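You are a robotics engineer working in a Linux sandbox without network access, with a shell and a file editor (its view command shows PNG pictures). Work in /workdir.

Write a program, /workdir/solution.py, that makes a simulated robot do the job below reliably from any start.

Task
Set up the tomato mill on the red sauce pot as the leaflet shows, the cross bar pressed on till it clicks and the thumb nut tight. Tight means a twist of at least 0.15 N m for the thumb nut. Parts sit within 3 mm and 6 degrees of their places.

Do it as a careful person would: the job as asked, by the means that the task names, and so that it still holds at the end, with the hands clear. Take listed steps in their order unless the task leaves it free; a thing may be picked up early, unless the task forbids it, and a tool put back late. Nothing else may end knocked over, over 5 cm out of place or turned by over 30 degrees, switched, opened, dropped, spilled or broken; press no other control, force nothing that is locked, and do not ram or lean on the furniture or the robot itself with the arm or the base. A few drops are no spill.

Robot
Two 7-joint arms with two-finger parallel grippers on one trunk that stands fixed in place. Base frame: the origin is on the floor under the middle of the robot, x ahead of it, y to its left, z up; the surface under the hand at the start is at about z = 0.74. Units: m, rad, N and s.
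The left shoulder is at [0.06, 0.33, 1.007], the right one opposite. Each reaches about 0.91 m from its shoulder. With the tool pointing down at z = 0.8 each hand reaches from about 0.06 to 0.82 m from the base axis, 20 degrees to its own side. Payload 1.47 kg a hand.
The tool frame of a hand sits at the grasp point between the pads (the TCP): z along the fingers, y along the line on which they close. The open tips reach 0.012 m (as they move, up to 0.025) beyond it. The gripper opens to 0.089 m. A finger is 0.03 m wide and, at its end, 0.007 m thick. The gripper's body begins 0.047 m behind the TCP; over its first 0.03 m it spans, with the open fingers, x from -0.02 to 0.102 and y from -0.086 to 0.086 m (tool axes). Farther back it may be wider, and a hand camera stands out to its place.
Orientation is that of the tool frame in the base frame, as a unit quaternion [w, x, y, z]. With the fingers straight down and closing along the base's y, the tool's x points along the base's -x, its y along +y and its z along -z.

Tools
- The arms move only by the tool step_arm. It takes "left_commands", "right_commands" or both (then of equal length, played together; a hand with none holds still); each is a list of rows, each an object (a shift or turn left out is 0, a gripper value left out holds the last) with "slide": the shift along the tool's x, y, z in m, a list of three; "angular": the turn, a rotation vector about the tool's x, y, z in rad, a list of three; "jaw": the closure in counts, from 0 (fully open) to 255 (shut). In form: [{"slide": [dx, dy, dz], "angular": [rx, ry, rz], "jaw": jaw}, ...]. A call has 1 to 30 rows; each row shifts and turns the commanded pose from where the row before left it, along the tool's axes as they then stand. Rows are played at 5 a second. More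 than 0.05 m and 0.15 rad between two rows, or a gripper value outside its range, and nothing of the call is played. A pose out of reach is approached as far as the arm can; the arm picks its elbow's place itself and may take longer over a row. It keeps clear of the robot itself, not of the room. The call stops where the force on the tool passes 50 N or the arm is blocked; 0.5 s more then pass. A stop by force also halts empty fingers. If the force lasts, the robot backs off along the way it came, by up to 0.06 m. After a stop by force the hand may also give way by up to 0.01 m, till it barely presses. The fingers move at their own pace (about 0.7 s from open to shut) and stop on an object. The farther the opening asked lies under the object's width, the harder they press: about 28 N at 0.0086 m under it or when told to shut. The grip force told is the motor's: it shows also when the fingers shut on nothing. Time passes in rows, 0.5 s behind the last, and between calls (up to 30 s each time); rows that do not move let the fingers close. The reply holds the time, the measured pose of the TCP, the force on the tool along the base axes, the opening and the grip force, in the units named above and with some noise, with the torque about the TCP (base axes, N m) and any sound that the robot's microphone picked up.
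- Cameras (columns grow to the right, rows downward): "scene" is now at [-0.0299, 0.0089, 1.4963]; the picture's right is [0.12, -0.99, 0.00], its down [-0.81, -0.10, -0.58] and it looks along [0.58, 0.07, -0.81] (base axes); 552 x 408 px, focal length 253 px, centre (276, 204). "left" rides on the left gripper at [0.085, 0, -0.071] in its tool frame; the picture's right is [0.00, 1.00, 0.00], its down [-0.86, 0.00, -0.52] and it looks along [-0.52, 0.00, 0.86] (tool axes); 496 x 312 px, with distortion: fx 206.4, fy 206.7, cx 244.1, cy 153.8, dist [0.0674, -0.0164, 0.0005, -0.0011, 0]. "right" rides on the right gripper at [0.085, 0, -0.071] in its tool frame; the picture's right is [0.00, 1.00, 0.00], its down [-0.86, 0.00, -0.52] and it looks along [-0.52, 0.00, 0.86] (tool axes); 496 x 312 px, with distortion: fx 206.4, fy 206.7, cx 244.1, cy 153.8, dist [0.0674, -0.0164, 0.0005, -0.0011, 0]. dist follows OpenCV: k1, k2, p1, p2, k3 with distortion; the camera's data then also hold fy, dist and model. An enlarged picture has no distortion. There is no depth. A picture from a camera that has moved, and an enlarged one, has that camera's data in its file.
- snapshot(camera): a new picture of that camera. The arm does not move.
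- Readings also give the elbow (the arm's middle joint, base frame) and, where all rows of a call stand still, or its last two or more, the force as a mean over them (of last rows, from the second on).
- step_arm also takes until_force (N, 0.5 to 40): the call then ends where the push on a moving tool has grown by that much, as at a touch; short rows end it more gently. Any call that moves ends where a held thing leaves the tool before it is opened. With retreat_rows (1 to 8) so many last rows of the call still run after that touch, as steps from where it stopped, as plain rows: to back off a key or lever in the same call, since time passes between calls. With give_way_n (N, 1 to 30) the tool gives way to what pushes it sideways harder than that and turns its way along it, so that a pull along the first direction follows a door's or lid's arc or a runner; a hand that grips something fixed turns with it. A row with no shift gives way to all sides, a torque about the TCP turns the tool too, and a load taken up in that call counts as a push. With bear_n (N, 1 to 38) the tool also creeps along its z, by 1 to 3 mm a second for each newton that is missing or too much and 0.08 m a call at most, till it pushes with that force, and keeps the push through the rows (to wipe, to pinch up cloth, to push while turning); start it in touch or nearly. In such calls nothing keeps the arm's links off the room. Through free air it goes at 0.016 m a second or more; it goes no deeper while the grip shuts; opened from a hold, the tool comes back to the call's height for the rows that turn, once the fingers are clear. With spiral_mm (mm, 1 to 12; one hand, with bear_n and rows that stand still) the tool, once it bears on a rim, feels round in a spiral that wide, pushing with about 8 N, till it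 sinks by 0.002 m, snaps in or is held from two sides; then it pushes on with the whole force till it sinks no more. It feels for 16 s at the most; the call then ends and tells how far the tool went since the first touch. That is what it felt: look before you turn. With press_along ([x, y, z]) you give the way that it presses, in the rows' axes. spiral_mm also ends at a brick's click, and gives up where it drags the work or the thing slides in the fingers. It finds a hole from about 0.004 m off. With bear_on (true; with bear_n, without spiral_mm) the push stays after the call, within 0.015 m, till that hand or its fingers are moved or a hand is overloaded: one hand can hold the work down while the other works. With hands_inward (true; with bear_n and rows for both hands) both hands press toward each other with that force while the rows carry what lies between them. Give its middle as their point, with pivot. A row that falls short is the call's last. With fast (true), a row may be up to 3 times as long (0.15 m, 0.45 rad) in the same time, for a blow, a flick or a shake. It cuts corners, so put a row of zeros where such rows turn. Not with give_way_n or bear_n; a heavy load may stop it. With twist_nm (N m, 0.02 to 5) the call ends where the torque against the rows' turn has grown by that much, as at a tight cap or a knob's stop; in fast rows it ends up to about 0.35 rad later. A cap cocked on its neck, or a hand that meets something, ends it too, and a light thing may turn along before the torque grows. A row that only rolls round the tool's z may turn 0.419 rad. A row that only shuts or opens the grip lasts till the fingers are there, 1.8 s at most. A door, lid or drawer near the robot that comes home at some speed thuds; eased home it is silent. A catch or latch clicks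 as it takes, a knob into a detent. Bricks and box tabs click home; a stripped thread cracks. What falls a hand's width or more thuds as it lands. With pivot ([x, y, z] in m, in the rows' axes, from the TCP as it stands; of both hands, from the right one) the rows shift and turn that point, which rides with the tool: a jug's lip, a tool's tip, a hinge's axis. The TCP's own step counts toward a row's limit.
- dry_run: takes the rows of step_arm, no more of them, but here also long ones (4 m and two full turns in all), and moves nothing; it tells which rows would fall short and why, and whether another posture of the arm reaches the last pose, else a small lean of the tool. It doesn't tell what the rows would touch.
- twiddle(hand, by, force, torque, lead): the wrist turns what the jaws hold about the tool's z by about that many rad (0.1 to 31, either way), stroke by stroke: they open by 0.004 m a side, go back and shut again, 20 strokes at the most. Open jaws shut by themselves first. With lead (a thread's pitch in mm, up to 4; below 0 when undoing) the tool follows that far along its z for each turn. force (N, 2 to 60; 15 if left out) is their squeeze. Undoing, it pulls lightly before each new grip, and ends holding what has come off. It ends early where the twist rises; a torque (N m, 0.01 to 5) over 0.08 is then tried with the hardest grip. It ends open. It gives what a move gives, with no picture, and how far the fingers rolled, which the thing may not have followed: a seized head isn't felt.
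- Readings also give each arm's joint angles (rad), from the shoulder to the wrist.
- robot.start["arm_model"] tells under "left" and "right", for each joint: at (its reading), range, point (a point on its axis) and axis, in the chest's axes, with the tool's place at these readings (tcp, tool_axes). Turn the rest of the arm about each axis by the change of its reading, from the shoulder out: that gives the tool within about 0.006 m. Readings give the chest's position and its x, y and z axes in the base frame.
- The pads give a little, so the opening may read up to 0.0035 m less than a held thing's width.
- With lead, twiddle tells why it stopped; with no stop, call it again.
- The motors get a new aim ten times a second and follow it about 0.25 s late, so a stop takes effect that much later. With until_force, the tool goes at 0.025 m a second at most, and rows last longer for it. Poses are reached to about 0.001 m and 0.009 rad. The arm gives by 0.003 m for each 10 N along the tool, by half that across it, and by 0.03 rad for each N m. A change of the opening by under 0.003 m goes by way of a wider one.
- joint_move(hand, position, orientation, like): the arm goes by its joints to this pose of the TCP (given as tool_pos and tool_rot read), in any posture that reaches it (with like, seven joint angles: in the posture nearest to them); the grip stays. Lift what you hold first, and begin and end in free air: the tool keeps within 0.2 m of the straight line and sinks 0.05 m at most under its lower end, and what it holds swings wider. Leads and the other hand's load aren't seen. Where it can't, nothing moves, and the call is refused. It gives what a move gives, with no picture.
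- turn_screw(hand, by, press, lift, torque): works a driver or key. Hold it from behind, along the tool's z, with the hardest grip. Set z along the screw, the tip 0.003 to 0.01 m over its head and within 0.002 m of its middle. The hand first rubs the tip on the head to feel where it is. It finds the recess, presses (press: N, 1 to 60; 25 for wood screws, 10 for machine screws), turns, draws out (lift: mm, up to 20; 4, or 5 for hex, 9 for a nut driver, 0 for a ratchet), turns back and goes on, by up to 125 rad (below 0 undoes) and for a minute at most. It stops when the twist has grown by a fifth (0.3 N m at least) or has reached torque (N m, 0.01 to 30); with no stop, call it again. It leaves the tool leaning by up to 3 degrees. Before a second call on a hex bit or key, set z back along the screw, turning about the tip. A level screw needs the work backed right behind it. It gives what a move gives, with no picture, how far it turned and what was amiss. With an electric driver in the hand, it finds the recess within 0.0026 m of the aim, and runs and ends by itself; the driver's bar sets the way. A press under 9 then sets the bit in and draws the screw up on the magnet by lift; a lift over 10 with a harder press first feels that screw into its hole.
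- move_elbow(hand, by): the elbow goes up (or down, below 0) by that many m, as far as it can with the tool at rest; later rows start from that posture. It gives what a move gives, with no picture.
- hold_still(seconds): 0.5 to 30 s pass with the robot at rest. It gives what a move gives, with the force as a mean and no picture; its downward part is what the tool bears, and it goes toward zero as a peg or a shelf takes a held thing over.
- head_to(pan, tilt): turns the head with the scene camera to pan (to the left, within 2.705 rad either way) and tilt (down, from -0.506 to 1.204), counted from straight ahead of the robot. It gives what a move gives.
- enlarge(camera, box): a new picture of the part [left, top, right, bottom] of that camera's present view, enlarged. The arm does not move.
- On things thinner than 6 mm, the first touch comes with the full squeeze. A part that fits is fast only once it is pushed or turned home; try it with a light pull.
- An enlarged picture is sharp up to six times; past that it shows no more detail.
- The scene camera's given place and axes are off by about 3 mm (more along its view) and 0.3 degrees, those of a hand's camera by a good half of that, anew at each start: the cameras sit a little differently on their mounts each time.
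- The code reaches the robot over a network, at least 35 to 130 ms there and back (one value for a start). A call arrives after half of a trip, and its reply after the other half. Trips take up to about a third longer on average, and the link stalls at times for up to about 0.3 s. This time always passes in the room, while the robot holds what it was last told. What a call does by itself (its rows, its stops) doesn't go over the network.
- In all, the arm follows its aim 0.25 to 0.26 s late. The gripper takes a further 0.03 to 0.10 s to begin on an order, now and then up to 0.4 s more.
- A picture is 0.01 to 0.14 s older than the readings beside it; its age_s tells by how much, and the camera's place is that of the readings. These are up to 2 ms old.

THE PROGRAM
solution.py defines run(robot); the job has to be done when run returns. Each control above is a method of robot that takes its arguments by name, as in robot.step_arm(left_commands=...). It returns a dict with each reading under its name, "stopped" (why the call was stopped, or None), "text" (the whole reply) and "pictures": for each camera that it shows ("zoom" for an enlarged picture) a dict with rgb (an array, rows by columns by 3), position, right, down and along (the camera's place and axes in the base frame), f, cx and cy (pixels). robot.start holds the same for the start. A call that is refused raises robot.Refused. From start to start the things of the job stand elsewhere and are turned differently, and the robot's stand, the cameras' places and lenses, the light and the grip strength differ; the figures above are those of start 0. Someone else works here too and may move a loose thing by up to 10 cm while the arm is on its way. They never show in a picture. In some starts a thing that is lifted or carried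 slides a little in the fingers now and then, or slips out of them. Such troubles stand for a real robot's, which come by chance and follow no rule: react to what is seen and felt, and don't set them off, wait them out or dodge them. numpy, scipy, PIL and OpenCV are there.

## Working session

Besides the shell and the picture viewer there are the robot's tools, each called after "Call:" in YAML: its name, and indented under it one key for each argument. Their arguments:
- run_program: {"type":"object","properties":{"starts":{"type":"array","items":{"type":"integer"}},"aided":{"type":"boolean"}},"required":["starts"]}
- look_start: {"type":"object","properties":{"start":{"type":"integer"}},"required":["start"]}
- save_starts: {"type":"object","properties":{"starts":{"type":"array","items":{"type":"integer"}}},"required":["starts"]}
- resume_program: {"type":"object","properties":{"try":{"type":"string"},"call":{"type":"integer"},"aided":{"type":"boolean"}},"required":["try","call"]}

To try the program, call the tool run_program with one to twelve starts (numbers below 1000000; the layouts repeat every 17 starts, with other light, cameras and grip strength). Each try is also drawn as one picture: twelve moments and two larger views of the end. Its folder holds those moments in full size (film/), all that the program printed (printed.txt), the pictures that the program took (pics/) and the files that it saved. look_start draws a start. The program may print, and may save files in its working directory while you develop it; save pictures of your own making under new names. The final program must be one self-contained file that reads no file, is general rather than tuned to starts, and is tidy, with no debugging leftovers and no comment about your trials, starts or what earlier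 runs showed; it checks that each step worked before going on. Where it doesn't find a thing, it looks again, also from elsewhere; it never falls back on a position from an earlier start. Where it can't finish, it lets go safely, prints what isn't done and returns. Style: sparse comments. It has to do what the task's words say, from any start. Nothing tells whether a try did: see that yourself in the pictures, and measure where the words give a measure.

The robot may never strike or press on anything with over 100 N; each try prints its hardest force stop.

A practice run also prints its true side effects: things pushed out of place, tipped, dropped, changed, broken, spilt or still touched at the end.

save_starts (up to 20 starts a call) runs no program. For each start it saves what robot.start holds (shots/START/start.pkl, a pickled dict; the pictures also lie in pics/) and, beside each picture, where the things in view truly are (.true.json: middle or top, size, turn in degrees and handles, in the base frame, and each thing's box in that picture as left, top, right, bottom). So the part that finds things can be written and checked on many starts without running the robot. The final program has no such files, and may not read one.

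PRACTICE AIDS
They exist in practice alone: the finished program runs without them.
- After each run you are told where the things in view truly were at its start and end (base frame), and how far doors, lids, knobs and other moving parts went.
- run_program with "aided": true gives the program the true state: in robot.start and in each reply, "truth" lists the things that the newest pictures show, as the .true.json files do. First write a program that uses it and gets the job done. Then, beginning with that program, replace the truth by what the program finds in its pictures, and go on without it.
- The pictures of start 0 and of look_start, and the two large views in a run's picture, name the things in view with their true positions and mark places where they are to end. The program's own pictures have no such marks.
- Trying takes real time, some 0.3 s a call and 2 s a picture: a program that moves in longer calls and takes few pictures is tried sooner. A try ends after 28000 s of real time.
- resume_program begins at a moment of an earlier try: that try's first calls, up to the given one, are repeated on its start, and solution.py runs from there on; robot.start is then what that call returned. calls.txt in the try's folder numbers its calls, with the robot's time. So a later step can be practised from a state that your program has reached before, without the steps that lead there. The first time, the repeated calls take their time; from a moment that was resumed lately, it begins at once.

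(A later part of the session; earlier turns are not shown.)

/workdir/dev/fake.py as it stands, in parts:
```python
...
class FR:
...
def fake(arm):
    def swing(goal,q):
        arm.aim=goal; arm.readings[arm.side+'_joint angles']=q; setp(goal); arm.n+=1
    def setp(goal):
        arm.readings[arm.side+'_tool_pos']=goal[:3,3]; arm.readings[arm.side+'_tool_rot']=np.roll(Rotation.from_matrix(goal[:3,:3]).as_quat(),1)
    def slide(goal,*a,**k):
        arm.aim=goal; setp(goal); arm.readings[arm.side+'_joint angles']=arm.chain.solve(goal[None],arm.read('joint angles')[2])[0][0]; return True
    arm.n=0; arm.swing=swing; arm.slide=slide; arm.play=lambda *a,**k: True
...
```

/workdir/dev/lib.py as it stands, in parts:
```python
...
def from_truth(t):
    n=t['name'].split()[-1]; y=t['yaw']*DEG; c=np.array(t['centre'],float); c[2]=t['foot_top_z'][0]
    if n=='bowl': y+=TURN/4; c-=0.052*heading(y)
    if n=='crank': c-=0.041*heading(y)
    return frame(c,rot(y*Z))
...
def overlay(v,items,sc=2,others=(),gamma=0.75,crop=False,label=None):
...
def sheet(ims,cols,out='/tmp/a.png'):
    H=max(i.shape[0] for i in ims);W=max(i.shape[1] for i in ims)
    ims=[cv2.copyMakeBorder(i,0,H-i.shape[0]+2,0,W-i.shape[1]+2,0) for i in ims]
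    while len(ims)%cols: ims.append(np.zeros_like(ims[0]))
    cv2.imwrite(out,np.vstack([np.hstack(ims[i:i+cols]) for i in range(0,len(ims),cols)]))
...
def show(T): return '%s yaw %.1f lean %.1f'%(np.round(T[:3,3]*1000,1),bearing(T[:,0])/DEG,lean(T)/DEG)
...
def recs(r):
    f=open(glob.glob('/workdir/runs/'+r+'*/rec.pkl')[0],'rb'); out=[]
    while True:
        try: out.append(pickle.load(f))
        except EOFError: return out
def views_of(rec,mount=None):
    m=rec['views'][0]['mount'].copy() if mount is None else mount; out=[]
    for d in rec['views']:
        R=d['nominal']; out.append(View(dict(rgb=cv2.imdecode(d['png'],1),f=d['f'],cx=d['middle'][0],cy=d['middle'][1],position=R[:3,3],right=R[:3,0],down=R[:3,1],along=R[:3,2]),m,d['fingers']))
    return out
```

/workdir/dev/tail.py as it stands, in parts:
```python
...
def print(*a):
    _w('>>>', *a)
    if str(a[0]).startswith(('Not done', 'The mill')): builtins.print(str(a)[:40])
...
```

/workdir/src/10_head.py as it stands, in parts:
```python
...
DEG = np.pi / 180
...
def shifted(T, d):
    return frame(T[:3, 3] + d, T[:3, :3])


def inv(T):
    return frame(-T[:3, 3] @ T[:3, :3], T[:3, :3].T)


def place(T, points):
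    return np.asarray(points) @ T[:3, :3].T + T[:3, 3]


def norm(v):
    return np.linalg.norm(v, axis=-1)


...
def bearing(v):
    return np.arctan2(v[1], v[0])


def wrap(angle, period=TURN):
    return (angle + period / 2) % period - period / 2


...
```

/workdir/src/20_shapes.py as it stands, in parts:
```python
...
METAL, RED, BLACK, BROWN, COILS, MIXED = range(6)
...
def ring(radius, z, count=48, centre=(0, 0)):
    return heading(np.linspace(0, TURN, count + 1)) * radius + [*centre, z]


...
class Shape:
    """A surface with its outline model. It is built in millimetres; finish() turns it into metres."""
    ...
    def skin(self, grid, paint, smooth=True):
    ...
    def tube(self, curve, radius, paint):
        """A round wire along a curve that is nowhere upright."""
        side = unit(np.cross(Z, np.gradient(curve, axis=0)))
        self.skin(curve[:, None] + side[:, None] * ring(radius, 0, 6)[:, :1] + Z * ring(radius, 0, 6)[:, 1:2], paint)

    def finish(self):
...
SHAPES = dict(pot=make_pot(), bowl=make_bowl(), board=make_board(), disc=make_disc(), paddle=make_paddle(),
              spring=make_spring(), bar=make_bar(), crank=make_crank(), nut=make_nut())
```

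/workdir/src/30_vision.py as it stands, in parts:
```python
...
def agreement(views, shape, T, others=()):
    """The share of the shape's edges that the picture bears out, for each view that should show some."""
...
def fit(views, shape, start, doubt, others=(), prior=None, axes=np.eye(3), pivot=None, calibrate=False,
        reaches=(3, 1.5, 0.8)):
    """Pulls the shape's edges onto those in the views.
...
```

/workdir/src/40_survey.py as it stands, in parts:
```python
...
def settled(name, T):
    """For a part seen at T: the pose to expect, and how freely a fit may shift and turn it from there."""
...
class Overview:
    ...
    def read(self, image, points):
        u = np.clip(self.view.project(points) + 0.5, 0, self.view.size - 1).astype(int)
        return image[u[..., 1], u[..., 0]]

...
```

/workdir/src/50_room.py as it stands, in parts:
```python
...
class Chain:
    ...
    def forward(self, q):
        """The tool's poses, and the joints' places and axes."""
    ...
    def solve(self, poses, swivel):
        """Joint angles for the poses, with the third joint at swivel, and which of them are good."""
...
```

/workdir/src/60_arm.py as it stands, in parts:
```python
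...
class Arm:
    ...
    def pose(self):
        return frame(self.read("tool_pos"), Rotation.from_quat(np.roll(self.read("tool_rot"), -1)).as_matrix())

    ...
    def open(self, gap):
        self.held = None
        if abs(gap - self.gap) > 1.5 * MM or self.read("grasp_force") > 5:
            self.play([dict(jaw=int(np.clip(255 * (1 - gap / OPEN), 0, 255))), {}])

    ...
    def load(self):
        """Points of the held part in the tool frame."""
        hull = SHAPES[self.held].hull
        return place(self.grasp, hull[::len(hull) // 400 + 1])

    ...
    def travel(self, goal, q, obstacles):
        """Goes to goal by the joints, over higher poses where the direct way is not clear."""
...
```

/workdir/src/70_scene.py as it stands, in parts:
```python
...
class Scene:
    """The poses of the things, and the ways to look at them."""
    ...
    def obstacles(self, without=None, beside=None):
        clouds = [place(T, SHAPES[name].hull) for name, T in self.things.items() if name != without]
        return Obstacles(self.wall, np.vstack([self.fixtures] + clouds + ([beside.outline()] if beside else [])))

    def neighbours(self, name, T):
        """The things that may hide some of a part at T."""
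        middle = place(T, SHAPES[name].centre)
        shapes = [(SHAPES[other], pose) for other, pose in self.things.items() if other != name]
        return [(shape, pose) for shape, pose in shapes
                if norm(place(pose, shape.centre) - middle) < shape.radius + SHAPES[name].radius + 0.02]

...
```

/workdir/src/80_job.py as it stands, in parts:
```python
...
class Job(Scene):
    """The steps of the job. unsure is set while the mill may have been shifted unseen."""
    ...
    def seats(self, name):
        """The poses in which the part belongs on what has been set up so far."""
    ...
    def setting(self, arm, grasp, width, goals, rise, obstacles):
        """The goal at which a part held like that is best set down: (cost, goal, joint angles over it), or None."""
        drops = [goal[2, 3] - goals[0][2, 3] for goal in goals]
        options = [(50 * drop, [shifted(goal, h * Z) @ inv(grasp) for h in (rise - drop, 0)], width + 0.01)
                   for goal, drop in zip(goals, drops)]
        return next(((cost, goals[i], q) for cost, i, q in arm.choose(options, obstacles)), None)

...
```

```bash
cd /workdir; sed -n 28,62p runs/027_start37/log.txt | cut -c1-260; sed -n 84,104p runs/027_start37/log.txt | cut -c1-260; grep -n -B3 -A3 REFUSED runs/025_start5*/log.txt | cut -c1-220; ls runs/027_start37; grep -n "joint_move" runs/027_start37/calls.txt | sed -n 10,24p | cut -c1-330
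```

```text
    #29 step_arm l t65.6 p[549.7, 3.9, 846.0] F[0.0, 0.0, 0.4] M[-0.02, -0.05, 0.03] gap 21.5 q3 0.02 
    #30 step_arm l t67.0 p[551.1, 5.8, 846.1] F[0.5, 2.1, 0.3] M[0.06, -0.03, 0.12] gap 5.1 q3 0.02 
67 GRASP#2 pot ok [0.52 0.44 0.61] (615.2,63.1,740.3) y176.8 l0.1 ERR(-0.3,-2.0,0.1) dy-0.2 tilt0 gap 5.1
    #31 step_arm l t68.9 p[533.6, -2.1, 846.1] F[6.1, 2.3, 0.9] M[0.1, -0.05, -0.15] gap 5.1 q3 0.02 
    #32 step_arm l t70.5 p[533.6, -2.1, 846.2] F[-0.3, -0.5, 0.2] M[0.01, -0.01, 0.0] gap 16.9 q3 0.02 
    #33 step_arm l t72.3 p[528.5, -5.7, 905.7] F[-0.3, -0.6, -0.3] M[0.0, 0.01, -0.01] gap 16.9 q3 0.04 
    #34 joint_move l t74.6 p[571.4, 67.9, 951.0] F[0.1, -0.1, 0.3] M[0.01, -0.01, 0.02] gap 16.9 q3 -0.05 
    #36 joint_move l t77.4 p[564.3, 104.9, 942.6] F[-0.3, 0.7, -0.2] M[0.0, 0.02, -0.01] gap 16.9 q3 -0.01 
77 MATCH#3 pot ok [0.46 0.46] (598.5,54.7,740.1) y175.5 l0.0 ERR(-0.1,-0.5,0.0) dy0.5 tilt0 cpu2 
    #38 joint_move l t81.4 p[645.1, 348.1, 962.2] F[0.8, 0.5, 0.5] M[0.03, -0.01, -0.03] gap 16.9 q3 0.01 
    #40 joint_move l t85.0 p[656.9, 303.0, 954.8] F[-0.3, -1.0, -0.1] M[-0.03, 0.0, -0.02] gap 16.9 q3 0.01 
85 MATCH#4 bowl ok [0.81 0.85] (629.1,331.8,740.1) y34.5 l0.1 ERR(-1.3,-1.3,0.1) dy-0.5 tilt0 cpu3 
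85 PLAN bowl  tilt 25 pitch 25 yaw 153 gap 18 q [-0.3   1.05  0.    0.71  0.31  1.7   2.36] cpu0
    #42 joint_move l t91.7 p[684.5, 440.0, 876.0] F[-0.8, 0.0, -0.7] M[-0.04, 0.0, -0.02] gap 16.9 q3 -0.06 
    #44 step_arm l t93.1 p[684.5, 439.9, 876.0] F[-0.1, 0.9, -0.2] M[0.03, 0.02, -0.01] gap 16.9 q3 -0.06 
    #45 step_arm l t96.8 p[671.8, 412.8, 813.0] F[-0.1, 1.1, -0.1] M[-0.01, -0.02, 0.0] gap 16.9 q3 -0.02 
    #46 step_arm l t98.0 p[671.2, 413.0, 812.2] F[1.4, -0.5, 0.7] M[-0.36, 0.22, 0.14] gap 4.7 q3 -0.01 
98 GRASP#5 bowl ok [0.82 0.85 0.6 ] (629.0,331.7,740.2) y34.6 l0.1 ERR(-1.3,-1.4,0.2) dy-0.4 tilt0 gap 4.7
    #47 step_arm l t100.2 p[671.7, 413.7, 841.8] F[0.3, 0.5, -4.5] M[0.25, -0.06, 0.0] gap 4.7 q3 -0.02 
100 HAND#6 bowl ok [0.59, 0.5, 0.43, 0.52] d [ 0.2  0.2 -0.6] [-2.2 -0.   0.3] (629.8,334.7,766.4) y34.2 l2.2 ERR(-1.0,-1.4,3.5) dy0.2 tilt2 cpu4
100 -- put_on bowl call 48
    #49 joint_move l t106.3 p[658.2, 409.5, 949.0] F[0.8, 0.2, -4.6] M[0.24, -0.03, -0.01] gap 4.7 q3 -0.02 
106 REFUSED joint_move it found no way there; nothing moved
    #51 step_arm l t109.4 p[591.3, 228.7, 944.9] F[-1.1, 0.0, -4.4] M[0.15, 0.2, 0.01] gap 4.7 q3 -1.74 
109 >>> setback: the left arm did not get where it was sent
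109 -- back_off call 51
    #52 step_arm l t111.2 p[591.4, 229.7, 954.4] F[0.0, 0.4, -3.9] M[0.15, 0.21, 0.01] gap 4.7 q3 -1.85 
111 -- set_aside call 52
    #53 joint_move l t120.3 p[590.5, 229.2, 1000.6] F[0.1, 0.1, -3.8] M[0.17, 0.2, -0.02] gap 3.7 q3 -1.66 
111 POSTURE [ 1.95 -0.04 -1.85  2.05  0.41  0.81 -2.64] [1.761, -0.056, -1.66, 2.058, 0.38, 0.799, -2.628]
120 REFUSED joint_move it found no way there; nothing moved
    #55 step_arm l t123.9 p[478.2, 250.7, 872.7] F[-0.2, 0.4, -4.3] M[-0.17, 0.22, -0.02] gap 3.7 q3 -1.67 
    #56 step_arm l t126.7 p[478.1, 248.8, 826.7] F[0.1, -0.1, -4.4] M[-0.18, 0.18, 0.0] gap 3.7 q3 -1.47 
    #57 step_arm l t129.6 p[478.3, 247.3, 814.0] F[-0.2, -0.3, -2.3] M[-0.02, 0.01, -0.04] gap 3.7 q3 -1.40 ["stopped in row 11 (left hand): the force on the tool changed by as much as was asked; the commanded pose now lies on the row's line, as far along as t
    #58 step_arm l t130.8 p[478.4, 247.3, 814.1] F[-0.1, 0.2, 0.1] M[-0.02, -0.02, -0.01] gap 16.0 q3 -1.41 
    #95 joint_move l t185.4 p[491.0, 253.9, 961.9] F[-0.2, -0.3, 0.0] M[0.0, -0.01, 0.02] gap 16.0 q3 0.01 
    #97 joint_move l t188.1 p[458.5, 221.2, 952.8] F[-0.2, -0.1, 0.1] M[0.05, 0.03, 0.0] gap 16.0 q3 -0.02 
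188 MATCH#12 bowl ok [0.84 0.78] (479.8,280.3,740.0) y-44.1 l0.1 ERR(-0.8,-0.8,0.1) dy-0.1 tilt0 cpu3 
188 PLAN bowl  tilt 25 pitch 25 yaw -162 gap 18 q [ 0.48  0.39  0.    1.79 -0.31  1.3  -2.21] cpu0
    #99 step_arm l t192.5 p[458.4, 221.1, 952.9] F[0.8, -0.4, -0.7] M[0.02, 0.01, 0.02] gap 18.1 q3 -0.02 
    #100 joint_move l t194.4 p[517.7, 164.5, 876.5] F[0.4, -0.4, 0.6] M[0.0, 0.01, 0.02] gap 18.1 q3 0.06 
    #102 step_arm l t195.7 p[517.6, 164.8, 876.6] F[-0.8, -0.5, 0.5] M[0.02, -0.01, 0.0] gap 18.1 q3 0.06 
    #103 step_arm l t199.4 p[508.7, 192.9, 812.4] F[0.5, -0.3, 0.4] M[0.0, 0.01, -0.02] gap 18.1 q3 0.04 
    #104 step_arm l t200.6 p[508.0, 193.4, 813.1] F[1.9, 1.9, 1.8] M[0.53, 0.2, -0.19] gap 4.5 q3 0.04 
201 GRASP#13 bowl ok [0.84 0.78 0.6 ] (479.7,280.3,740.0) y-44.1 l0.0 ERR(-0.9,-0.8,0.1) dy-0.1 tilt0 gap 4.5
    #105 step_arm l t202.6 p[508.8, 192.8, 843.4] F[-0.5, 0.0, -4.4] M[-0.25, -0.01, -0.01] gap 4.5 q3 0.05 
203 HAND#14 bowl ok [0.47, 0.47, 0.44, 0.45] d [-1.1 -0.2  0.5] [ 2.9  0.8 -2.1] (479.2,276.8,766.4) y-42.0 l2.8 ERR(-1.5,0.1,3.7) dy1.0 tilt3 cpu4
203 -- put_on bowl call 106
    #107 joint_move l t209.3 p[508.1, 192.6, 1060.0] F[-0.3, -0.3, -4.0] M[-0.28, 0.02, 0.05] gap 4.5 q3 0.08 
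209 REFUSED joint_move it found no way there; nothing moved
    #109 step_arm l t214.2 p[534.7, 56.0, 1059.5] F[-0.3, -0.1, -3.6] M[0.0, 0.25, -0.01] gap 4.5 q3 2.00 
214 >>> setback: the left arm did not get where it was sent
214 -- back_off call 109
214 -- set_aside call 109
    #110 joint_move l t219.1 p[489.3, 111.0, 872.5] F[-0.6, 0.4, -3.3] M[-0.08, 0.24, 0.0] gap 3.9 q3 0.05 
    #111 step_arm l t222.0 p[489.5, 111.1, 827.2] F[0.2, 0.8, -3.9] M[-0.07, 0.27, 0.02] gap 3.9 q3 0.04 
runs/025_start50/log.txt-70-    #67 joint_move l t121.4 p[300.0, 420.0, 1280.2] F[-0.5, -0.3, 0.1] M[-0.02, -0.03, 0.0] gap 16.1 q3 0.00 
runs/025_start50/log.txt-71-    #68 head_to r t122.5 p[300.4, -309.8, 1299.4] F[-0.1, -0.6, -0.2] M[-0.02, 0.0, 0.0] gap 88.8 q3 0.00 
runs/025_start50/log.txt-72-121 SIGHT#11 pot ['(540.4,82.4,740.0) y-163.1 l0.0ERR(7.8,4.4,-0.0) dy20.9 tilt0'] cpu1
runs/025_start50/log.txt:73:121 REFUSED joint_move it found no way there; nothing moved
runs/025_start50/log.txt-74-    #79 step_arm l t130.9 p[514.6, 95.6, 979.0] F[-0.2, 0.2, -0.8] M[0.0, 0.01, 0.01] gap 16.1 q3 0.53 
runs/025_start50/log.txt-75-    #81 joint_move l t133.8 p[478.9, 83.9, 970.9] F[-0.7, 0.3, 1.2] M[0.04, -0.01, 0.0] gap 16.1 q3 0.00 
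runs/025_start50/log.txt-76-134 MATCH#12 pot FAIL [0.05 0.34] (541.7,102.4,740.0) y-100.0 l0.0 ERR(8.9,24.7,-0.0) dy84.0 tilt0 cpu3 
--
runs/025_start51/log.txt-172-    #234 joint_move l t306.6 p[430.4, 125.2, 1002.9] F[-0.3, 0.0, -0.5] M[-0.02, -0.04, 0.01] gap 16.1 q3 0.01 
runs/025_start51/log.txt-173-307 SIGHT#41 bowl ['(192.7,266.5,739.8) y-33.0 l0.0ERR(-404.8,208.0,-64.0) dy155.0 tilt0'] cpu7
runs/025_start51/log.txt-174-    #240 joint_move l t317.1 p[233.0, 264.9, 962.5] F[-0.2, -0.1, 0.3] M[0.0, -0.05, -0.03] gap 16.1 q3 -0.01 
runs/025_start51/log.txt:175:317 REFUSED joint_move it found no way there; nothing moved
runs/025_start51/log.txt-176-    #243 step_arm l t320.8 p[190.2, 273.5, 953.3] F[0.5, -0.5, -0.5] M[0.01, 0.01, -0.02] gap 16.1 q3 -0.32 
runs/025_start51/log.txt-177-321 >>> the left arm did not get where it was sent: looking further
runs/025_start51/log.txt-178-321 >>> setback: the bowl is nowhere to be seen
calls.txt
film
film.png
log.txt
pics
printed.txt
rec.pkl
solution.py
state.pkl
34:34 74.6 s joint_move
36:36 77.4 s joint_move
38:38 81.4 s joint_move
40:40 85.0 s joint_move
42:42 91.7 s joint_move
49:49 106.3 s joint_move
52:52 120.3 s joint_move
58:58 136.6 s joint_move
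59:59 137.7 s joint_move
61:61 140.7 s joint_move
63:63 147.0 s joint_move
74:74 154.3 s joint_move
76:76 157.2 s joint_move
78:78 162.0 s joint_move
80:80 164.9 s joint_move
```

```bash
cd /workdir; cat dev/fake.py dev/t_plan.py; ls shots/3; python3 - <<'E'
import pickle
s=pickle.load(open('/workdir/shots/3/start.pkl','rb'))
print(s['arm_model']['left']['range']); print(s.keys())
E
```

```text
exec(open('/workdir/dev/lib.py').read())
class FR:
    class Refused(Exception): pass
def fake(arm):
    def swing(goal,q):
        arm.aim=goal; arm.readings[arm.side+'_joint angles']=q; setp(goal); arm.n+=1
    def setp(goal):
        arm.readings[arm.side+'_tool_pos']=goal[:3,3]; arm.readings[arm.side+'_tool_rot']=np.roll(Rotation.from_matrix(goal[:3,:3]).as_quat(),1)
    def slide(goal,*a,**k):
        arm.aim=goal; setp(goal); arm.readings[arm.side+'_joint angles']=arm.chain.solve(goal[None],arm.read('joint angles')[2])[0][0]; return True
    arm.n=0; arm.swing=swing; arm.slide=slide; arm.play=lambda *a,**k: True
def setup(k):
    s=survey_data(k); v=View(stitch(s['full'],s['tiles'])); o=Overview(v); TR=tdict(s['truth']); c=o.leaflet(); tb=o.table()
    things,cn=pickle.load(open('/tmp/things%d.pkl'%k,'rb'))
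    for n in TR:
        if n in things and TR[n]['tilt']<1: things[n]=from_truth(TR[n])
        elif n=='spring': things[n]=shifted(resting(n,rot((TR[n]['yaw']*DEG)*Z)@rot(X*TURN/4)),np.array(TR[n]['centre'])*[1,1,0])
    r=FR(); r.start=pickle.load(open('/workdir/shots/%d/start.pkl'%k,'rb')); j=Job(r); fake(j.left); fake(j.right)
    j.park(j.left); j.park(j.right)
    j.table=tb; j.wall=tb[1]-0.013; j.things=things
    j.fixtures=np.vstack([resample(resample(np.array([c[:2],c[:1:-1]]),0.01).swapaxes(0,1),0.01).reshape(-1,3),cn.reshape(-1,3)])
    j.locate=lambda *a: []
    def grasp(arm,name,views,T,G,w,gap,q): arm.swing(T@inv(G),q); arm.held,arm.grasp,arm.width=name,G,w
    j.grasp=grasp
    return j
exec(open('/workdir/dev/fake.py').read())
for k in map(int,sys.argv[1:]):
    j=setup(k); things=j.things; grasp=j.grasp
    p0=things['pot'][:3,3].copy(); j.bring_pot()
    out='L%d pot %s'%(k,np.round((j.things['pot'][:3,3]-p0)[:2]*1000))
    for n in ORDER:
        t=time.time(); arm=j.left if n=='bowl' else j.right; out+=' | '+n[:3]
        try:
            for it in range(4):
                g=j.plan(arm,n,j.things[n],j.seats(n),SEATS[n][3]*MM)
                if g: break
                R=j.rests(arm,n); g=j.plan(arm,n,j.things[n],R,0.06,True)
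                if g: P=g[0]@inv(g[1]); grasp(arm,n,0,*g); j.set_aside(arm); out+=' relay(t%.0f->%s)'%(np.arccos(-P[2,2])/DEG,np.round(j.things[n][:2,3],2))
                else: j.rake(arm,n); out+=' rake'
            P=g[0]@inv(g[1]); st=j.setting(arm,g[1],g[2],j.seats(n),SEATS[n][3]*MM,j.obstacles(n)); Q=st[1]@inv(g[1])
            out+=' t%.0f/%.0f c%.1f'%(np.arccos(-P[2,2])/DEG,np.arccos(np.clip(-Q[2,2],-1,1))/DEG,st[0]); j.things[n]=st[1]; j.fitted.append(n)
        except Setback as e: out+=' '+str(e); j.things[n]=j.seats(n)[0]
        if time.time()-t>4: out+=' (%.0fs)'%(time.time()-t)
    try: j.over_nut(j.things['nut'][:3,3]); b=j.block_crank(); out+=' | post %.0f q7 %.1f'%(bearing((b-j.things['nut'])[:3,3])/DEG,j.right.read('joint angles')[6])
    except Setback as e: out+=' '+str(e)
    print(out,flush=True)
pics
start.pkl
[[-3.05433, 3.05433], [-2.02458, 2.05949], [-3.05433, 3.05433], [-0.05236, 3.15905], [-3.05433, 3.05433], [-1.65806, 3.10669], [-3.05433, 3.05433]]
dict_keys(['stopped', 'text', 't', 'left_tool_pos', 'left_tool_rot', 'left_wrist_force', 'left_wrist_torque', 'left_finger_gap', 'left_grasp_force', 'left_joint angles', 'left_elbow', 'right_tool_pos', 'right_tool_rot', 'right_wrist_force', 'right_wrist_torque', 'right_finger_gap', 'right_grasp_force', 'right_joint angles', 'right_elbow', 'chest position', 'chest axes', 'head pan, tilt', 'pictures', 'arm_model'])
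```

```bash
cd /workdir; export OMP_NUM_THREADS=1 OPENBLAS_NUM_THREADS=1; cat > /tmp/e1.py <<'E'
exec(open('/workdir/dev/fake.py').read())
R=recs('027_start37'); r=R[6]; f=open('/workdir/runs/027_start37/state.pkl','rb'); pickle.load(f); st=pickle.load(f)
fr=FR(); fr.start=pickle.load(open('/workdir/shots/3/start.pkl','rb')); j=Job(fr); fake(j.left); fake(j.right)
j.things=r['things']; j.wall=st['wall']; j.table=st['table']; j.fixtures=st['fixtures']
a=j.left; a.grasp=inv(r['tool'])@r['T']; a.held='bowl'; a.width=.0043; j.things.pop('bowl')
q0=a.chain.solve(r['tool'][None],0)[0][0]; a.swing(r['tool'],q0)
c,seat,q=j.setting(a,a.grasp,a.width,j.seats('bowl'),.065,j.obstacles())
goal=shifted(seat,.065*Z)@inv(a.grasp); print(q0,q,show(goal))
stops=[]; sw=a.swing; a.swing=lambda g,qq:(stops.append((g,qq)),sw(g,qq))
a.travel(goal,q,j.obstacles())
for g,qq in stops: print(show(g),qq)
way=np.linspace(stops[0][1],stops[1][1],9); P=a.chain.forward(way)[0]
for p in P: print(show(p), np.round(place(p@a.grasp,[.2,0,.07])*1000))
pickle.dump([(p[:3,3].tolist(),np.roll(Rotation.from_matrix(p[:3,:3]).as_quat(),1).tolist(),w.tolist()) for p,w in zip(P,way)],open('/tmp/way.pkl','wb'))
E
python3 /tmp/e1.py
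```

```text
[-0.2595  0.9078  0.      1.0499  0.3225  1.489   2.3282] [ 0.7392  0.1701  0.      1.997  -0.5835  0.8593 -0.0507] [513.6  18.7 941.1] yaw -66.0 lean 152.8
[659.2 410.3 950. ] yaw 152.7 lean 155.0 [-0.2671  0.794   0.      0.9416  0.322   1.7021  2.3915]
[513.6  18.7 941.1] yaw -66.0 lean 152.8 [ 0.7392  0.1701  0.      1.997  -0.5835  0.8593 -0.0507]
[659.2 410.3 950. ] yaw 152.7 lean 155.0 [781. 442. 952.]
[659.5 363.1 942.4] yaw 129.3 lean 161.6 [783. 344. 959.]
[655.2 316.2 937.8] yaw 104.2 lean 167.7 [757. 246. 963.]
[646.6 269.  935.9] yaw 78.0 lean 171.8 [705. 161. 961.]
[633.6 220.7 936.1] yaw 50.8 lean 171.2 [635.  96. 955.]
[615.3 171.  937.7] yaw 22.5 lean 167.0 [557.  60. 947.]
[590.2 119.9 939.7] yaw -6.9 lean 162.0 [486.  50. 940.]
[556.9  68.5 941.2] yaw -36.6 lean 157.2 [432.  58. 937.]
[513.6  18.7 941.1] yaw -66.0 lean 152.8 [399.  70. 939.]
```

```bash
cd /workdir; python3 - <<'E'
import pickle
W=pickle.load(open('/tmp/way.pkl','rb'))
open('/workdir/solution.py','w').write('''
import numpy as np
W=%r
def run(robot):
    def go(i):
        try:
            r=robot.joint_move(hand='left',position=W[i][0],orientation=W[i][1],like=W[i][2]); print(i,'ok',r['t'],r['left_joint angles'])
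        except robot.Refused as e: print(i,'REF',e)
    for i in (8,7,6,0,4,8,0,1,4,0,5,0):
        go(i)
'''%W)
E
```

```text
(no output)
```

Call:
resume_program:
  try: "027_start37"
  call: 49
  aided: true

```text
start 37: the program ran to its end; ended at 131 s after 12 calls; force stops 0; side effects: mill bowl is still touched; picture: runs/028_start37/film.png
truly, at the start (base frame, m): sauce pot middle [0.616, 0.065, 0.79], turned -3.0 degrees; mill bowl middle [0.673, 0.363, 0.788], turned -55.0 degrees; sieve disc middle [0.528, -0.174, 0.751], turned 13.0 degrees; mill paddle middle [0.648, -0.401, 0.8], turned -93.0 degrees; coil spring middle [0.73, -0.092, 0.757], turned 43.0 degrees; mill crank middle [0.424, -0.035, 0.765], turned 85.0 degrees; cross bar middle [0.632, -0.466, 0.744], turned -16.0 degrees; thumb nut middle [0.782, -0.338, 0.75], turned -44.0 degrees; drying board middle [0.678, -0.233, 0.754], turned -88.0 degrees
truly, at the end (base frame, m): sauce pot middle [0.599, 0.055, 0.79], turned -5.0 degrees; mill bowl middle [0.661, 0.354, 0.918], turned -62.0 degrees; sieve disc middle [0.528, -0.174, 0.751], turned 13.0 degrees; mill paddle middle [0.648, -0.401, 0.8], turned -93.0 degrees; coil spring middle [0.73, -0.092, 0.757], turned 43.0 degrees; mill crank middle [0.424, -0.035, 0.765], turned 85.0 degrees; cross bar middle [0.632, -0.466, 0.744], turned -16.0 degrees; thumb nut middle [0.782, -0.338, 0.75], turned -44.0 degrees; unopened tomato tin middle [0.96, 0.48, 0.799], turned 9.0 degrees; unopened tomato tin middle [0.99, 0.36, 0.799], turned -5.0 degrees
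8 REF it found no way there; nothing moved
7 ok 109.2 [0.56, 0.244, 0.052, 1.873, -0.475, 0.956, 0.258]
6 ok 110.5 [0.51, 0.325, -0.023, 1.74, -0.353, 1.061, 0.56]
0 ok 113.4 [-0.25, 0.787, -0.028, 0.953, 0.333, 1.695, 2.386]
4 ok 115.6 [0.215, 0.482, 0.026, 1.473, -0.136, 1.276, 1.173]
8 ok 117.8 [0.721, 0.173, 0.016, 1.991, -0.565, 0.866, -0.07]
0 REF it found no way there; nothing moved
1 ok 121.9 [-0.136, 0.714, -0.005, 1.075, 0.209, 1.595, 2.089]
4 ok 123.9 [0.223, 0.483, 0.014, 1.466, -0.131, 1.283, 1.175]
0 ok 126.1 [-0.236, 0.799, -0.054, 0.934, 0.349, 1.712, 2.377]
5 ok 128.6 [0.354, 0.4, 0.007, 1.606, -0.239, 1.169, 0.864]
0 ok 131.1 [-0.251, 0.789, -0.019, 0.948, 0.321, 1.698, 2.391]
```

```bash
cd /workdir; export OMP_NUM_THREADS=1 OPENBLAS_NUM_THREADS=1; rm -f /tmp/a.png; cat > /tmp/e2.py <<'E'
exec(open('/workdir/dev/lib.py').read())
R=recs('027_start35'); r=R[72]; V=views_of(r); TR=r['truth']; print(TR['pot'],TR['bowl'])
s=Scene.__new__(Scene); s.things=dict(r['things']); s.things['bowl']=R[73]['T']; T=from_truth(TR['pot'])
oth=s.neighbours('pot',T)
ims=[overlay(v,[(SHAPES['pot'],T)],1.6,oth,0.6) for v in V]+[overlay(V[0],[],1.6,oth,0.6)]
for v in V: print(show(v.pose), v.pose[:3,2], v.f)
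sheet(ims,2)
E
python3 /tmp/e2.py
```

```text
{'name': 'sauce pot', 'centre': [0.581, 0.076, 0.79], 'size': [0.249, 0.18, 0.1], 'yaw': -4.0, 'tilt': 0, 'foot_top_z': [0.74, 0.84]} {'name': 'mill bowl', 'centre': [0.527, 0.079, 0.852], 'size': [0.226, 0.301, 0.097], 'yaw': 86.0, 'tilt': 0, 'foot_top_z': [0.804, 0.901]}
[334.7  42.9 970.9] yaw 66.0 lean 121.8 [ 0.8484  0.0523 -0.5268] 417.2
[ 664.2 -156.   976.2] yaw -124.9 lean 123.6 [-0.3444  0.7587 -0.553 ] 368.6
[ 457.3 -155.8  949.4] yaw 172.7 lean 116.6 [ 0.3717  0.8135 -0.4473] 425.5
```

View /tmp/a.png

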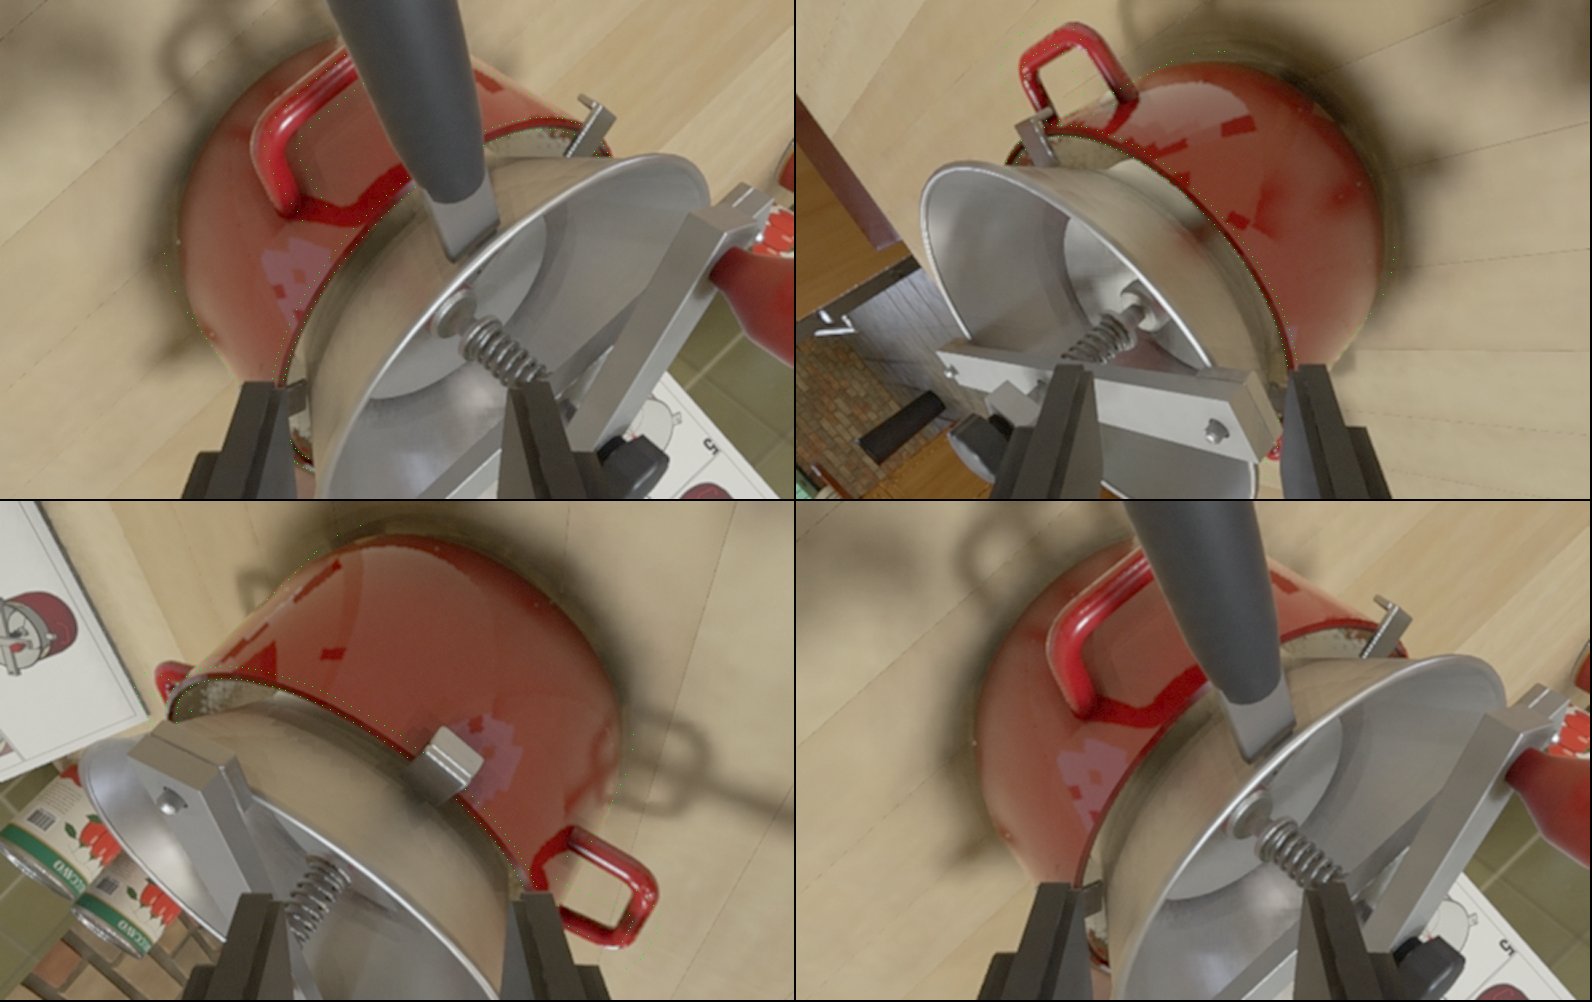

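```bash
cd /workdir; export OMP_NUM_THREADS=1 OPENBLAS_NUM_THREADS=1; rm -f /tmp/a.png; cat > /tmp/e3.py <<'E'
exec(open('/workdir/dev/lib.py').read())
def mk(r0,r1,z1,r2,z2,r3,rr,zr,tr,hx,hw0,hw1,hc,hz0,hz1,ht):
    s = Shape(5)
    prof=[(0,0),(r0,0),(r1,z1),(r2,z2),(r3,zr)]
    s.skin(np.array([ring(r, z, 40) for r, z in prof]), MIXED)
    s.tube(ring(rr, zr, 96), tr, RED)
    a=np.linspace(0,np.pi/2,5)
    grip=np.vstack([[84,-hw0],np.c_[hx-hc+hc*np.sin(a),-hw1+hc-hc*np.cos(a)],[hx,0]])
    g=np.vstack([grip, grip[-2::-1] * [1, -1]]); z=hz0+(hz1-hz0)*(g[:,0]-84)/(hx-84)
    for side in (1, -1): s.tube(np.c_[g*side, z], ht, RED)
    return s.finish()
G=[]
for run in ('027_start35','027_start42','027_start40','026_start36','026_start50','026_start51','027_start37'):
    R=recs(run); ob=top=0
    for i,r in enumerate(R):
        if r['kind']=='match' and r['name']=='pot' and 'pot' in r['truth']:
            T=from_truth(r['truth']['pot'])
            if norm((T-r['T'])[:3,3])>.004: continue
            o=len(r['views'])==3
            if (o and ob<1) or (not o and top<1):
                s=Scene.__new__(Scene); s.things=dict(r['things'])
                if o and R[i+1]['name']=='bowl': s.things['bowl']=R[i+1]['T']
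                G.append([views_of(r),T,T,[n for n in s.neighbours('pot',T) if n[0].radius>.1],run,o]); ob+=o; top+=not o
print([(g[4],g[5]) for g in G])
th=dict(r0=76,r1=83,z1=4,r2=86,z2=14,r3=89,rr=87.6,zr=98.5,tr=2,hx=120.4,hw0=25,hw1=24.5,hc=11,hz0=81,hz1=81,ht=4.5)
st=dict(r0=2,r1=1,z1=1,r2=1,z2=3,r3=.6,rr=.4,zr=.5,tr=.25,hx=.7,hw0=.8,hw1=.8,hc=1.5,hz0=1,hz1=1,ht=.25)
pickle.dump(None,open('/tmp/x','wb'))
def val(th):
    S=mk(**th); return np.mean([agreement(g[0],S,g[1],g[3]).mean() for g in G])
for rd in range(3):
    S=mk(**th)
    for g in G: g[1]=fit(g[0],S,g[1],[.0003,.0003,.0002,.002,.002,.004],g[3],prior=g[2],reaches=(2,1))
    for k in st:
        d=np.array([-3,-1.5,0,1.5,3])*st[k]*(1 if rd<1 else .5); v=[val({**th,k:th[k]+x}) for x in d]
        v=np.convolve(np.pad(v,1,'edge'),[.15,.7,.15],'valid'); th[k]=round(float(th[k]+d[np.argmax(v)]),2)
    print(round(val(th),4),th,flush=True)
S=mk(**th)
for g in G:
    T=fit(g[0],S,*settled('pot',g[1]),g[3],reaches=(2,1.5,.8)); print(g[4],g[5],np.round((T-g[2])[:3,3]*1000,1),round(wrap(bearing(T[:,0])-bearing(g[2][:,0]),np.pi)/DEG,1),agreement(g[0],S,T,g[3]))
ims=[overlay(v,[(S,g[1])],1.6,g[3],0.6) for g in G[:2] for v in g[0]][:4]; sheet(ims,2)
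E
timeout 3000 python3 /tmp/e3.py > /tmp/e3.out 2>&1 &
sleep 5; cd /workdir; grep -n "spring" runs/027_start35/log.txt | grep -v "^.*#[0-9]* step" | head -20 | cut -c1-200
```

```text
13:      spring (798.5,-287.0,748.2) y-113.2 l90.3 ERR(25.2,-8.6,-12.1) dy0.0 tilt0
182:311 -- install spring call 186
185:318 MATCH#31 spring ok [0.16 0.63] (760.5,-275.7,740.0) y0.1 l0.0 ERR(2.6,-3.7,-12.2) dy0.0 tilt0 cpu2 
186:318 PLAN spring  tilt 15 pitch 15 yaw 120 gap 31 q [ 0.17  0.84  0.    1.18 -0.28  1.05 -1.79] cpu3
192:330 GRASP#32 spring ok [0.16 0.63 0.56] (760.4,-275.7,740.0) y-0.0 l0.0 ERR(2.5,-3.7,-12.2) dy0.0 tilt0 gap 17.4
194:332 HAND#33 spring ok [0.54, 0.43, 0.54, 0.51] d [-7.1  0.  -5.9] [-0.1  6.3  0. ] (762.1,-277.9,777.5) y0.1 l6.3 ERR(5.1,-7.4,-5.5) dy0.0 tilt0 cpu1
195:332 -- put_on spring call 198
198:335 HAND#35 spring ok [0.46, 0.46, 0.42, 0.43] d [0.5 0.3 0.3] [ 0.   0.7 -0. ] (579.1,74.8,956.8) y62.4 l0.8 ERR(9.4,-0.0,-2.5) dy0.0 tilt6 cpu1
201:338 HAND#36 spring ok [0.53, 0.47, 0.45, 0.45] d [-0.3 -0.1 -0.4] [-0.  -1.4  0. ] (579.3,75.3,936.5) y62.1 l1.5 ERR(8.9,0.3,-1.9) dy0.0 tilt7 cpu1
304:433 MATCH#37 spring ok [0.71 0.7 ] (580.9,75.0,852.8) y64.0 l1.9 ERR(0.4,0.0,-1.6) dy0.0 tilt0 cpu1 
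331:470 MATCH#44 spring ok [0.58 0.67] (578.8,77.5,849.2) y66.7 l4.4 ERR(-1.3,1.7,-5.5) dy0.0 tilt0 cpu1 
739:      spring {'centre': [0.58, 0.079, 0.871], 'yaw': 87.0, 'tilt': 1, 'foot_top_z': [0.854, 0.888]} 
```

```bash
cd /workdir; export OMP_NUM_THREADS=1 OPENBLAS_NUM_THREADS=1; rm -f /tmp/b.png; cat > /tmp/e4.py <<'E'
exec(open('/workdir/dev/lib.py').read())
R=recs('027_start35'); r=R[31]; V=views_of(r); TR=r['truth']; print(TR['spring'],TR['board'],show(r['guess']),show(r['things']['board']))
T=from_truth(TR['spring']); S=SHAPES['spring']
print(agreement(V,S,T), agreement(V,S,fit(V,S,*settled('spring',T))))
ims=[overlay(v,[(S,r['T'])],1.4,(),0.7) for v in V]+[overlay(v,[(S,T)],1.4,(),0.7) for v in V]
sheet(ims,2,'/tmp/b.png')
E
python3 /tmp/e4.py
```

```text
{'name': 'coil spring', 'centre': [0.758, -0.272, 0.769], 'size': [0.017, 0.017, 0.033], 'yaw': -109.0, 'tilt': 0, 'foot_top_z': [0.752, 0.785]} {'name': 'drying board', 'centre': [0.767, -0.164, 0.754], 'size': [0.22, 0.09, 0.028], 'yaw': -90.0, 'tilt': 0, 'foot_top_z': [0.74, 0.768]} [ 798.5 -287.   748.2] yaw -113.2 lean 90.3 [ 765.7 -164.3  740. ] yaw -89.7 lean 0.0
[0.5059 0.6207] [0.5275 0.6641]
```

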